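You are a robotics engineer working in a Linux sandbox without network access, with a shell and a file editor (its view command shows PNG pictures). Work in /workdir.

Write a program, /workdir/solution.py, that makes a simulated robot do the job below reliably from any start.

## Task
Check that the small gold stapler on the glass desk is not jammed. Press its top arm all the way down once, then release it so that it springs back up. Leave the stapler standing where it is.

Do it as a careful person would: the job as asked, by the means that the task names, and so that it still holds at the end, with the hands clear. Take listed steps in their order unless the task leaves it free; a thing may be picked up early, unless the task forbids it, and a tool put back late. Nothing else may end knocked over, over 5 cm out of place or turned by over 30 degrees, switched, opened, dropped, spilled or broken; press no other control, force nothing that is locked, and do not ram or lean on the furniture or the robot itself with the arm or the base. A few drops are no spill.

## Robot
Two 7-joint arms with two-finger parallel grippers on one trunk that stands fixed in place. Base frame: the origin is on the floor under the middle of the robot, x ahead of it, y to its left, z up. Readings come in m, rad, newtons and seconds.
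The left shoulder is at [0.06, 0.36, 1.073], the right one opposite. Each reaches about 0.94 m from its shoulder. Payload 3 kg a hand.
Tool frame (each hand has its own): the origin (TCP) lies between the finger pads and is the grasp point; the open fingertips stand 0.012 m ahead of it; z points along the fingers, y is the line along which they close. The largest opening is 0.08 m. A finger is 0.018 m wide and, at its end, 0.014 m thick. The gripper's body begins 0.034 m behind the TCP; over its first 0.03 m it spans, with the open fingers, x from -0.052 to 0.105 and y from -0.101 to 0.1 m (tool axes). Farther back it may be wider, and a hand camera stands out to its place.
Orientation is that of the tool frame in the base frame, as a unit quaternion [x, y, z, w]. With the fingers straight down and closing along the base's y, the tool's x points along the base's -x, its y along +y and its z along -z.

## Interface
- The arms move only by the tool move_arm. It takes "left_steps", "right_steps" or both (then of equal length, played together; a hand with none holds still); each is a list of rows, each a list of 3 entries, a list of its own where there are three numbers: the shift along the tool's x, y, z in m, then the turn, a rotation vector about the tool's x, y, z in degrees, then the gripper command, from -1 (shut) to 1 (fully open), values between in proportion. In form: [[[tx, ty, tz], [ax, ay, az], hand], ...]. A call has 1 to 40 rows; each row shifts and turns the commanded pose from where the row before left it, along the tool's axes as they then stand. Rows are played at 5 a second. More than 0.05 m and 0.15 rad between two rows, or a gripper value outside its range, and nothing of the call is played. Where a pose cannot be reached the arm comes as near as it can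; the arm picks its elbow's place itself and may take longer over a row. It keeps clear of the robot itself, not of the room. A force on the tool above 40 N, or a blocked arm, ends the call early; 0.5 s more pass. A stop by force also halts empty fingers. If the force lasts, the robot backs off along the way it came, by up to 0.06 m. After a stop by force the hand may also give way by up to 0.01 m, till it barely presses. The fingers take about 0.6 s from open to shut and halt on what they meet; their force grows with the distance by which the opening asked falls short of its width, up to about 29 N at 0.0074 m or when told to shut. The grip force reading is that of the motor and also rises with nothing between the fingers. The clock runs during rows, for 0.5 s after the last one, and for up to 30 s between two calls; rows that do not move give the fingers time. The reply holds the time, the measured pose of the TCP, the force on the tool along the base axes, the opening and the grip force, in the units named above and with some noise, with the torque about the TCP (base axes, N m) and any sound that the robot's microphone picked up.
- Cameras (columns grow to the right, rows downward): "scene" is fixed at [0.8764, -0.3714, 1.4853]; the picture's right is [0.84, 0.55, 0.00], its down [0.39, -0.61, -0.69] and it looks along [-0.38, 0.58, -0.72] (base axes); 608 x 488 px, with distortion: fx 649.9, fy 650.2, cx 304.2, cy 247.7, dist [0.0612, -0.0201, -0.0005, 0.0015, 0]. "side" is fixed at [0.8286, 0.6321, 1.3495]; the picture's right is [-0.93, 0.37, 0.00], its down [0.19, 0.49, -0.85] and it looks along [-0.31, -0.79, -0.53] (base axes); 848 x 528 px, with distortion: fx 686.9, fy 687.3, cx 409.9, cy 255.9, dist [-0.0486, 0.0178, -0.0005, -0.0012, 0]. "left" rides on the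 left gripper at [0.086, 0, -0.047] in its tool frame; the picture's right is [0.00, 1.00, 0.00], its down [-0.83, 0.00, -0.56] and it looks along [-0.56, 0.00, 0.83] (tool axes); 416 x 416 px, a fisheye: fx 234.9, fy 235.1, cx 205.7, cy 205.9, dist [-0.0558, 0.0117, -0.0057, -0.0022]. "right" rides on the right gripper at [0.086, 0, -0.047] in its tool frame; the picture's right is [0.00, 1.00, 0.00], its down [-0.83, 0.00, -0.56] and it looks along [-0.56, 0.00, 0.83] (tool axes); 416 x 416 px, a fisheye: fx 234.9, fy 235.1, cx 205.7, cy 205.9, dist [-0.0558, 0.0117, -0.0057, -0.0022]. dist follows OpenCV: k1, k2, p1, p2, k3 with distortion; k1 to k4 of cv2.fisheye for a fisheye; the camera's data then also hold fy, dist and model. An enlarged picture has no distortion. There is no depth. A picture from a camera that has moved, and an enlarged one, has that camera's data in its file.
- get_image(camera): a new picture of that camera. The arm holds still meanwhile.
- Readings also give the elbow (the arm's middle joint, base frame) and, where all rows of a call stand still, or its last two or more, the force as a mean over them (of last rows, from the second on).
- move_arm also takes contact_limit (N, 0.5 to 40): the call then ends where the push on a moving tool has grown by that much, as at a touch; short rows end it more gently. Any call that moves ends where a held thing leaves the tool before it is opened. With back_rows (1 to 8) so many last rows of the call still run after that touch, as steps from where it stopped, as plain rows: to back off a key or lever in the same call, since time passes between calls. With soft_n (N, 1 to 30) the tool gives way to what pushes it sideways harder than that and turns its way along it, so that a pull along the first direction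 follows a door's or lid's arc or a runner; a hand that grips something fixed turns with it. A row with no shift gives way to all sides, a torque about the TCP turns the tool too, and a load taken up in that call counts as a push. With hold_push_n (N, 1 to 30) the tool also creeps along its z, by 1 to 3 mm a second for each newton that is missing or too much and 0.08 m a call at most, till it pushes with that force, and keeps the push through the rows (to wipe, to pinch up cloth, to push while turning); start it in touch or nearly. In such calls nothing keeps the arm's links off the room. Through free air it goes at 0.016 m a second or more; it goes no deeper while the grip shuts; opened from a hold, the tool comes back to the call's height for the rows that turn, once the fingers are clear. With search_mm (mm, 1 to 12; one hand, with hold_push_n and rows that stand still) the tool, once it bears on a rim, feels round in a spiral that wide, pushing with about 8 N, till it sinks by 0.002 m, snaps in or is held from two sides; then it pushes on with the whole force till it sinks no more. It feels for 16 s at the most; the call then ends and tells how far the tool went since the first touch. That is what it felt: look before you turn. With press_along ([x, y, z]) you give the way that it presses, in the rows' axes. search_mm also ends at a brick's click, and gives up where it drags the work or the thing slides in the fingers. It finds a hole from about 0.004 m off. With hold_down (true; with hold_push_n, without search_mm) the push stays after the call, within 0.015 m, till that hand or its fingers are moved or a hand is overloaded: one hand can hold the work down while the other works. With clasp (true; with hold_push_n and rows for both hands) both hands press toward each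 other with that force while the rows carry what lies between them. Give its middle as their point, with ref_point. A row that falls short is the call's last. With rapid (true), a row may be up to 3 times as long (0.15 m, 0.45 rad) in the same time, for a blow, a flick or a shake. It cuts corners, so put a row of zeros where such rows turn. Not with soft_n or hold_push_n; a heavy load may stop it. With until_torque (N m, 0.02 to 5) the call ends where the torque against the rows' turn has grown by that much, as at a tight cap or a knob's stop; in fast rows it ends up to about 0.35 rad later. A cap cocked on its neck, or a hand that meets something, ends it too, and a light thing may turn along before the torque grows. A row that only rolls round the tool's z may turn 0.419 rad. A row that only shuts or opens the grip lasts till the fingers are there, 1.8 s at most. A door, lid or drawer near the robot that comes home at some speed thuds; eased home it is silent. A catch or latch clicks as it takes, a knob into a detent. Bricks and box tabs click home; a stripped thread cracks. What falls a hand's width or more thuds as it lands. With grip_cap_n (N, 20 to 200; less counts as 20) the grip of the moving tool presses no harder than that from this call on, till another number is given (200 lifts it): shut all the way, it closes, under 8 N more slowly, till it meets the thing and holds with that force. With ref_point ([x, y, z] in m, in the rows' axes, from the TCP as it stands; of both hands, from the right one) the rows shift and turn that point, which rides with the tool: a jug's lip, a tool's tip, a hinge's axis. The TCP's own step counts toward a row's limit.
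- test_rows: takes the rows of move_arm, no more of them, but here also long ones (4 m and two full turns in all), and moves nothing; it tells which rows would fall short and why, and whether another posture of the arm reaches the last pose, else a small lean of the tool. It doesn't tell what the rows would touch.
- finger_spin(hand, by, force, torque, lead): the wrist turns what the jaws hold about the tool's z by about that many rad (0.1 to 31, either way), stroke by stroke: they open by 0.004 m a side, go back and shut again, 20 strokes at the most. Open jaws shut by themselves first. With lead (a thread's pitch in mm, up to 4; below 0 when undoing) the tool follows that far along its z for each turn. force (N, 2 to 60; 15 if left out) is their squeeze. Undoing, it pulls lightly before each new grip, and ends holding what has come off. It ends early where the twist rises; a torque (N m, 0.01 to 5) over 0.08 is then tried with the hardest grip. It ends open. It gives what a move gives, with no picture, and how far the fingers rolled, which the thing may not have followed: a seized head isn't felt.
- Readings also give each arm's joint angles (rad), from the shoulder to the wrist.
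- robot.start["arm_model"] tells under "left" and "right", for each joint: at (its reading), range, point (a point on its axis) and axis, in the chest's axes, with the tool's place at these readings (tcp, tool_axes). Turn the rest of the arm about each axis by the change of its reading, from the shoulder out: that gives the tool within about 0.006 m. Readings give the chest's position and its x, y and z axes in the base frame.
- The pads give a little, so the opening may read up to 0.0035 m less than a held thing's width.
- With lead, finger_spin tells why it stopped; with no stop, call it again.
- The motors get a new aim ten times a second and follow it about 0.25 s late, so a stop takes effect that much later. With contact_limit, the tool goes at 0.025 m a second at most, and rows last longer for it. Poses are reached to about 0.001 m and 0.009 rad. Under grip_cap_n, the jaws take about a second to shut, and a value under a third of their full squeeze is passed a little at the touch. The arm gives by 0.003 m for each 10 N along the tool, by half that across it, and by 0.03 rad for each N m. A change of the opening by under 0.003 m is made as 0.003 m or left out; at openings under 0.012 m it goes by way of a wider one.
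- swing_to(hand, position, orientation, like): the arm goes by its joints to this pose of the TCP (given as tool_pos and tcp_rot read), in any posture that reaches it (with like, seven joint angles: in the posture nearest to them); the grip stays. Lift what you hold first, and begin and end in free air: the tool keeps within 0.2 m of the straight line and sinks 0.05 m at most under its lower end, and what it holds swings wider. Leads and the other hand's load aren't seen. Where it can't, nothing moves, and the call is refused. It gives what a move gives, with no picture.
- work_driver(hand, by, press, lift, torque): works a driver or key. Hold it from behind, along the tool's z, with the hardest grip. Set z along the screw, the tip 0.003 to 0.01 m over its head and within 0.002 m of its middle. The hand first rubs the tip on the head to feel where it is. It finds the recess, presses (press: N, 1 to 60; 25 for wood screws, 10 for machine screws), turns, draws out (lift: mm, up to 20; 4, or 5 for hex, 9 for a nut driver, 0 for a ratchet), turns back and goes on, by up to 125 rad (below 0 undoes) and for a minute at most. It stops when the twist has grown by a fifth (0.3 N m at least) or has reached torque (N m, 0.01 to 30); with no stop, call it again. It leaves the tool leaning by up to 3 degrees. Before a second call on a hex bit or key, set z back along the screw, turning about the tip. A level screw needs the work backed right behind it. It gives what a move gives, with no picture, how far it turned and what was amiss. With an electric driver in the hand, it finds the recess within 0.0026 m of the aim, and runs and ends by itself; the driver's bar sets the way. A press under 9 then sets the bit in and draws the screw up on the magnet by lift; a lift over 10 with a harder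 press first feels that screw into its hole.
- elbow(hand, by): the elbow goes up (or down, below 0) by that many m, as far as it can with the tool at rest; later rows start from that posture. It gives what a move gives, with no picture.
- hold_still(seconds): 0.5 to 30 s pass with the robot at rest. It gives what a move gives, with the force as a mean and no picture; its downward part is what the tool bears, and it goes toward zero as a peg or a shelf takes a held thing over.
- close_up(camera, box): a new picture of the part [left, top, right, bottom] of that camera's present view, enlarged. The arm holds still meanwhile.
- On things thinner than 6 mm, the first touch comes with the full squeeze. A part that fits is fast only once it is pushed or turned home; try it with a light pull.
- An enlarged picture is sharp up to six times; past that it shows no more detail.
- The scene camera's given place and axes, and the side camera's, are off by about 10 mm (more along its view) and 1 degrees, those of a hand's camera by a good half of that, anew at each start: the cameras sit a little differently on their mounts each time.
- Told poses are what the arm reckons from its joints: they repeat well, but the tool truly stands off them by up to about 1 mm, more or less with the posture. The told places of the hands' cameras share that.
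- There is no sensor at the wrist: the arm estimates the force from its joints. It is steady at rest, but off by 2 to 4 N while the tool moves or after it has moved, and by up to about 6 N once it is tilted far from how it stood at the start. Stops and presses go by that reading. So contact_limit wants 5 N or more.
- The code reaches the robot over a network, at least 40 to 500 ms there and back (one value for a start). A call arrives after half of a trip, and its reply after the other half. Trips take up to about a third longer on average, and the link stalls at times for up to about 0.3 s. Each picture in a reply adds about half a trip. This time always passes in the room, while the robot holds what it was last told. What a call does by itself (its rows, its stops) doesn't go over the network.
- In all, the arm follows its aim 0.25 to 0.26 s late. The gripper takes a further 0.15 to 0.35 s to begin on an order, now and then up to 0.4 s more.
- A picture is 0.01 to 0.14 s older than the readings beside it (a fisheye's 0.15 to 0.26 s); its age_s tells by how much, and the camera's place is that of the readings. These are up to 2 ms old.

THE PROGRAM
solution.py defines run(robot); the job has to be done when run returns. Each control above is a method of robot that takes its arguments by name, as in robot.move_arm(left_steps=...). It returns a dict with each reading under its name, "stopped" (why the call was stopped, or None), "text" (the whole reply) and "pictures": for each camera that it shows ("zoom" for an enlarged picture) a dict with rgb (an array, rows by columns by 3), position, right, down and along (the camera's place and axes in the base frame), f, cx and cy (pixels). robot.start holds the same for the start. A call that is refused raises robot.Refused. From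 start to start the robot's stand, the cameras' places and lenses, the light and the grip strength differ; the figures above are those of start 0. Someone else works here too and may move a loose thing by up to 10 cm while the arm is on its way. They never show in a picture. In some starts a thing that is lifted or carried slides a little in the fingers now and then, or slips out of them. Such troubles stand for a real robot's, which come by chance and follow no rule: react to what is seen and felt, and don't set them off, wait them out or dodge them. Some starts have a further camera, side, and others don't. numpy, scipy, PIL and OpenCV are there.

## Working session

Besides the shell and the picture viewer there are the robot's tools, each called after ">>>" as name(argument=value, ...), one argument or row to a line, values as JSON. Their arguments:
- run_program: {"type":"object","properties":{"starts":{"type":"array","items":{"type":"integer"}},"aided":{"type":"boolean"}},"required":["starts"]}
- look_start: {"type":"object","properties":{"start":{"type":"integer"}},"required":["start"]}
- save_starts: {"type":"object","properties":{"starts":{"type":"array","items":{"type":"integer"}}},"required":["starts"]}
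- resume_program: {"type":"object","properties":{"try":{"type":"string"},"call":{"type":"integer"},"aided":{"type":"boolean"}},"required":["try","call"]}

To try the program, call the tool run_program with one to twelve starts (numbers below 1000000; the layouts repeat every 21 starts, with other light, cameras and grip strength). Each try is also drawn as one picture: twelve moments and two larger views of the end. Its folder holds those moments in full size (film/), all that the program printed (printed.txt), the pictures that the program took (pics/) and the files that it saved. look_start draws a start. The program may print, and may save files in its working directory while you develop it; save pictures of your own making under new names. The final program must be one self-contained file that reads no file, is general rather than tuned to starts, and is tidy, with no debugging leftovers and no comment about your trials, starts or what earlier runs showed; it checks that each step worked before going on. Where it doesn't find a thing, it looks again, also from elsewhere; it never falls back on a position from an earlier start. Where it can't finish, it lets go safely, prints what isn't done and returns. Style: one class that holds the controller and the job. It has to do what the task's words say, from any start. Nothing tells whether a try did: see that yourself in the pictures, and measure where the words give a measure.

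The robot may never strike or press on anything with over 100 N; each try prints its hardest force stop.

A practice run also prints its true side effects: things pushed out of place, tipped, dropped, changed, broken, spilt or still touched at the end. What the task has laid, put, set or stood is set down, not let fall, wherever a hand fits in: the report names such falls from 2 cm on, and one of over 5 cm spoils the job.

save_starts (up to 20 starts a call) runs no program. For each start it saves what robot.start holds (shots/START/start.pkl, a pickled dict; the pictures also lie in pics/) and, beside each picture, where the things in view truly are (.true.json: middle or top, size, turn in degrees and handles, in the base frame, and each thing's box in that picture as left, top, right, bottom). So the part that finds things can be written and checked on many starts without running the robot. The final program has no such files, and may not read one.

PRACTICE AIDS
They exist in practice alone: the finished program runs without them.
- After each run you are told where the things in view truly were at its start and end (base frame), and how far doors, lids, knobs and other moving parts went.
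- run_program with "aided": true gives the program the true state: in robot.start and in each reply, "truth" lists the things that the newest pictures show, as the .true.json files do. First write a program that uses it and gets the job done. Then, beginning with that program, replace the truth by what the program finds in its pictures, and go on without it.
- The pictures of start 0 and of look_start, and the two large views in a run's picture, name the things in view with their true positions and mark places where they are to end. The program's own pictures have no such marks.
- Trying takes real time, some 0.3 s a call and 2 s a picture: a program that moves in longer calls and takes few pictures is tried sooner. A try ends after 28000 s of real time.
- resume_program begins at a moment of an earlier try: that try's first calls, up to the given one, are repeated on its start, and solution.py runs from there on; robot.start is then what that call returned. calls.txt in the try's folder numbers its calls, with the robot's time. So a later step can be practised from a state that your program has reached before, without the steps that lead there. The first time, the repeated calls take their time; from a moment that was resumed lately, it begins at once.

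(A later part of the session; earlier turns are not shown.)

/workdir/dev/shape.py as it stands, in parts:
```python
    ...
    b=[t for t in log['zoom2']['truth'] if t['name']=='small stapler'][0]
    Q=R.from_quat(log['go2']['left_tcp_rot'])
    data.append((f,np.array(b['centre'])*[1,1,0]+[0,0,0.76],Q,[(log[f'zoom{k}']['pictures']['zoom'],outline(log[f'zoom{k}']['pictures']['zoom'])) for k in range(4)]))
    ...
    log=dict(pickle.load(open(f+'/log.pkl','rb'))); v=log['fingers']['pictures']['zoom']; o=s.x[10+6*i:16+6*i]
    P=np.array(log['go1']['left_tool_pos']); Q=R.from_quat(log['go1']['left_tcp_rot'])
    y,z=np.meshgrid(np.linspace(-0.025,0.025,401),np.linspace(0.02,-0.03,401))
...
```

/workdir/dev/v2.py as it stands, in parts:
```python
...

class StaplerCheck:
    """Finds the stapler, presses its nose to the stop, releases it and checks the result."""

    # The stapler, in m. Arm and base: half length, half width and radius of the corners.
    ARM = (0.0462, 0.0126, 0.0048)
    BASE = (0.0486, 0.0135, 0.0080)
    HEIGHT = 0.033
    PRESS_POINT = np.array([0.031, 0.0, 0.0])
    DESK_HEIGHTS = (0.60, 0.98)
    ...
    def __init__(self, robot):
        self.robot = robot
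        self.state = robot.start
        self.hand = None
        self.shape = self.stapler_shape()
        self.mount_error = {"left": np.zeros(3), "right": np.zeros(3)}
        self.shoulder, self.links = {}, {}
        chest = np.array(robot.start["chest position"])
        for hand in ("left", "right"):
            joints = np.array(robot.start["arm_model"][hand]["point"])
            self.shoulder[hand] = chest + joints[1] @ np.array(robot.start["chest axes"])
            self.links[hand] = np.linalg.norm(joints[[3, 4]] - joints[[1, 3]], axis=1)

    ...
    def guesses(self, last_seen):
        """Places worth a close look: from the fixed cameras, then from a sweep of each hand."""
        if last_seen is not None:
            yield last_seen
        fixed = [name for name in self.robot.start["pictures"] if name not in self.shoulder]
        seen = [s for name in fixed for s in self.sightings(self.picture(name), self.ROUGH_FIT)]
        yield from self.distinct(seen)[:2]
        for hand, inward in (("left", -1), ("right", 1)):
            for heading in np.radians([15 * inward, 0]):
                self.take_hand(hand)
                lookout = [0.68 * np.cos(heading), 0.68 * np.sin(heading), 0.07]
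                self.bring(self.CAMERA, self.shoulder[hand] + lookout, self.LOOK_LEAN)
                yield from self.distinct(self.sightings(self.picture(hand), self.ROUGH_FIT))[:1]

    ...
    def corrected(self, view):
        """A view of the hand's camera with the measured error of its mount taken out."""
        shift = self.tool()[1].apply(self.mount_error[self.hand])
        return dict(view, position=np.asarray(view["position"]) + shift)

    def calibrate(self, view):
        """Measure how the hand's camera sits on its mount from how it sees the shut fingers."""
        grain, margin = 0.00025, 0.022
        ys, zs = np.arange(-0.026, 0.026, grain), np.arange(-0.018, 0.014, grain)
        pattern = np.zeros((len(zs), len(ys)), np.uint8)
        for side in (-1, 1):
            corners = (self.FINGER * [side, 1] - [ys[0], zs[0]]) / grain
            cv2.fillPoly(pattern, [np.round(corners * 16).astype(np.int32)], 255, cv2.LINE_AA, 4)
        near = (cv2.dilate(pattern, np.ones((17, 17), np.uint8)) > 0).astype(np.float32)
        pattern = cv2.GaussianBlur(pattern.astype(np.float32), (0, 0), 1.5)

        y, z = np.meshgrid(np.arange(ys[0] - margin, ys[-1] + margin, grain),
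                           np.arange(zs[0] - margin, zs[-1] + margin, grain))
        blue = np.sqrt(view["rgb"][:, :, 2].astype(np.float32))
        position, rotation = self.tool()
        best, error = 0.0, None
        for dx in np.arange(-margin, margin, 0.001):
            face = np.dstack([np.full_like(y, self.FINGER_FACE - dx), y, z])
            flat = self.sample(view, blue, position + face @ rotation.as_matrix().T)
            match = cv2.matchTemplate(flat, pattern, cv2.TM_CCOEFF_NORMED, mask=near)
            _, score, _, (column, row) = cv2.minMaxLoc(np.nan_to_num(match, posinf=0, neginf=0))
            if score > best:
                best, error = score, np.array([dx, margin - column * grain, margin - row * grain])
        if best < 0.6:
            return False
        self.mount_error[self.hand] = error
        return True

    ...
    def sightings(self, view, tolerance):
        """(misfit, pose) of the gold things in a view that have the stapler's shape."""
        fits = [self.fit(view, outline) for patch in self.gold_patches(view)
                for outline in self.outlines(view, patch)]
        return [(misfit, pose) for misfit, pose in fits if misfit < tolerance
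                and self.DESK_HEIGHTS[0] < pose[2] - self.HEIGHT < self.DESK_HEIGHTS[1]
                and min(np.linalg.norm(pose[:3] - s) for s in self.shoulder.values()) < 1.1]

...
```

```bash
cd /workdir && cmp solution.py dev/v2.py && cat > dev/margins.py <<'EOF'
import glob, json, pickle, sys, numpy as np, cv2
from multiprocessing import Pool
from scipy.spatial.transform import Rotation as R
sys.path.insert(0,'/workdir')
src=open('/workdir/solution.py').read().replace("        if best < 0.6:","        self.best = best\n        if best < 0.6:")
ns={}; exec(src,ns)
class Rob: start=pickle.load(open('/workdir/shots/0/start.pkl','rb'))
l=Rob.start['pictures']['left']; Rt=R.from_quat(Rob.start['left_tcp_rot']).as_matrix()
A=Rt.T@np.array([l['right'],l['down'],l['along']]).T; off=Rt.T@(np.array(l['position'])-Rob.start['left_tool_pos'])
def load(f):
    j=json.load(open(f[:-4]+'.json')); v=dict(j); v['rgb']=cv2.imread(f)[:,:,::-1].copy()
    for k in ('position','right','down','along'): v[k]=np.array(v[k],float)
    return v
def one(d):
    fs=sorted(glob.glob(d+'/pics/*_left.png'))[1:]
    c=ns['StaplerCheck'](Rob); c.hand='left'
    side,top=load(fs[0]),load(fs[1])
    M=np.array([top['right'],top['down'],top['along']]).T@A.T
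    c.state={'left_tool_pos':top['position']-M@off,'left_tcp_rot':R.from_matrix(M).as_quat()}
    c.calibrate(top)
    return c.best, min(m for m,_ in c.sightings(side,1))*1000, min(m for m,_ in c.sightings(c.corrected(top),1))*1000, np.abs(c.mount_error['left']).max()*1000
if __name__=='__main__':
    ds=sorted(glob.glob('runs/00[56]_*')+glob.glob('runs/01[34]_*'))
    r=np.array(Pool(4).map(one,ds))
    print(len(r),'calib score, side misfit, top misfit, mount err'); print(np.round(np.percentile(r,[0,10,50,90,100],axis=0),2))
EOF
head -c 500 runs/014_start105/pics/00*_left.json | head -30; python dev/margins.py
```

```text
==> runs/014_start105/pics/000_left.json <==
{"position": [0.4382, 0.1855, 1.0512], "right": [0.0005, 1.0, 0.0014], "down": [0.8282, -0.0011, 0.5605], "along": [0.5605, 0.0008, -0.8282], "f": 234.9, "cx": 205.7, "cy": 205.9, "fy": 235.1, "dist": [-0.0558, 0.0117, -0.0057, -0.0022], "model": "fisheye", "age_s": 0.23}
==> runs/014_start105/pics/006_left.json <==
{"position": [0.6473, 0.1633, 1.074], "right": [-0.3119, -0.9501, 0.0012], "down": [-0.9422, 0.3091, -0.1296], "along": [0.1228, -0.0415, -0.9916], "f": 234.9, "cx": 205.7, "cy": 205.9, "fy": 235.1, "dist": [-0.0558, 0.0117, -0.0057, -0.0022], "model": "fisheye", "age_s": 0.254}
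==> runs/014_start105/pics/009_left.json <==
{"position": [0.8225, 0.057, 0.9551], "right": [-0.3681, -0.9298, 0.0001], "down": [-0.9218, 0.365, -0.1309], "along": [0.1217, -0.0482, -0.9914], "f": 234.9, "cx": 205.7, "cy": 205.9, "fy": 235.1, "dist": [-0.0558, 0.0117, -0.0057, -0.0022], "model": "fisheye", "age_s": 0.238}42 calib score, side misfit, top misfit, mount err
[[ 0.76  0.2   0.12  1.  ]
 [ 0.77  0.23  0.13  3.  ]
 [ 0.78  0.29  0.16  5.  ]
 [ 0.79  0.36  0.19 10.  ]
 [ 0.82  0.39  0.21 14.  ]]
```

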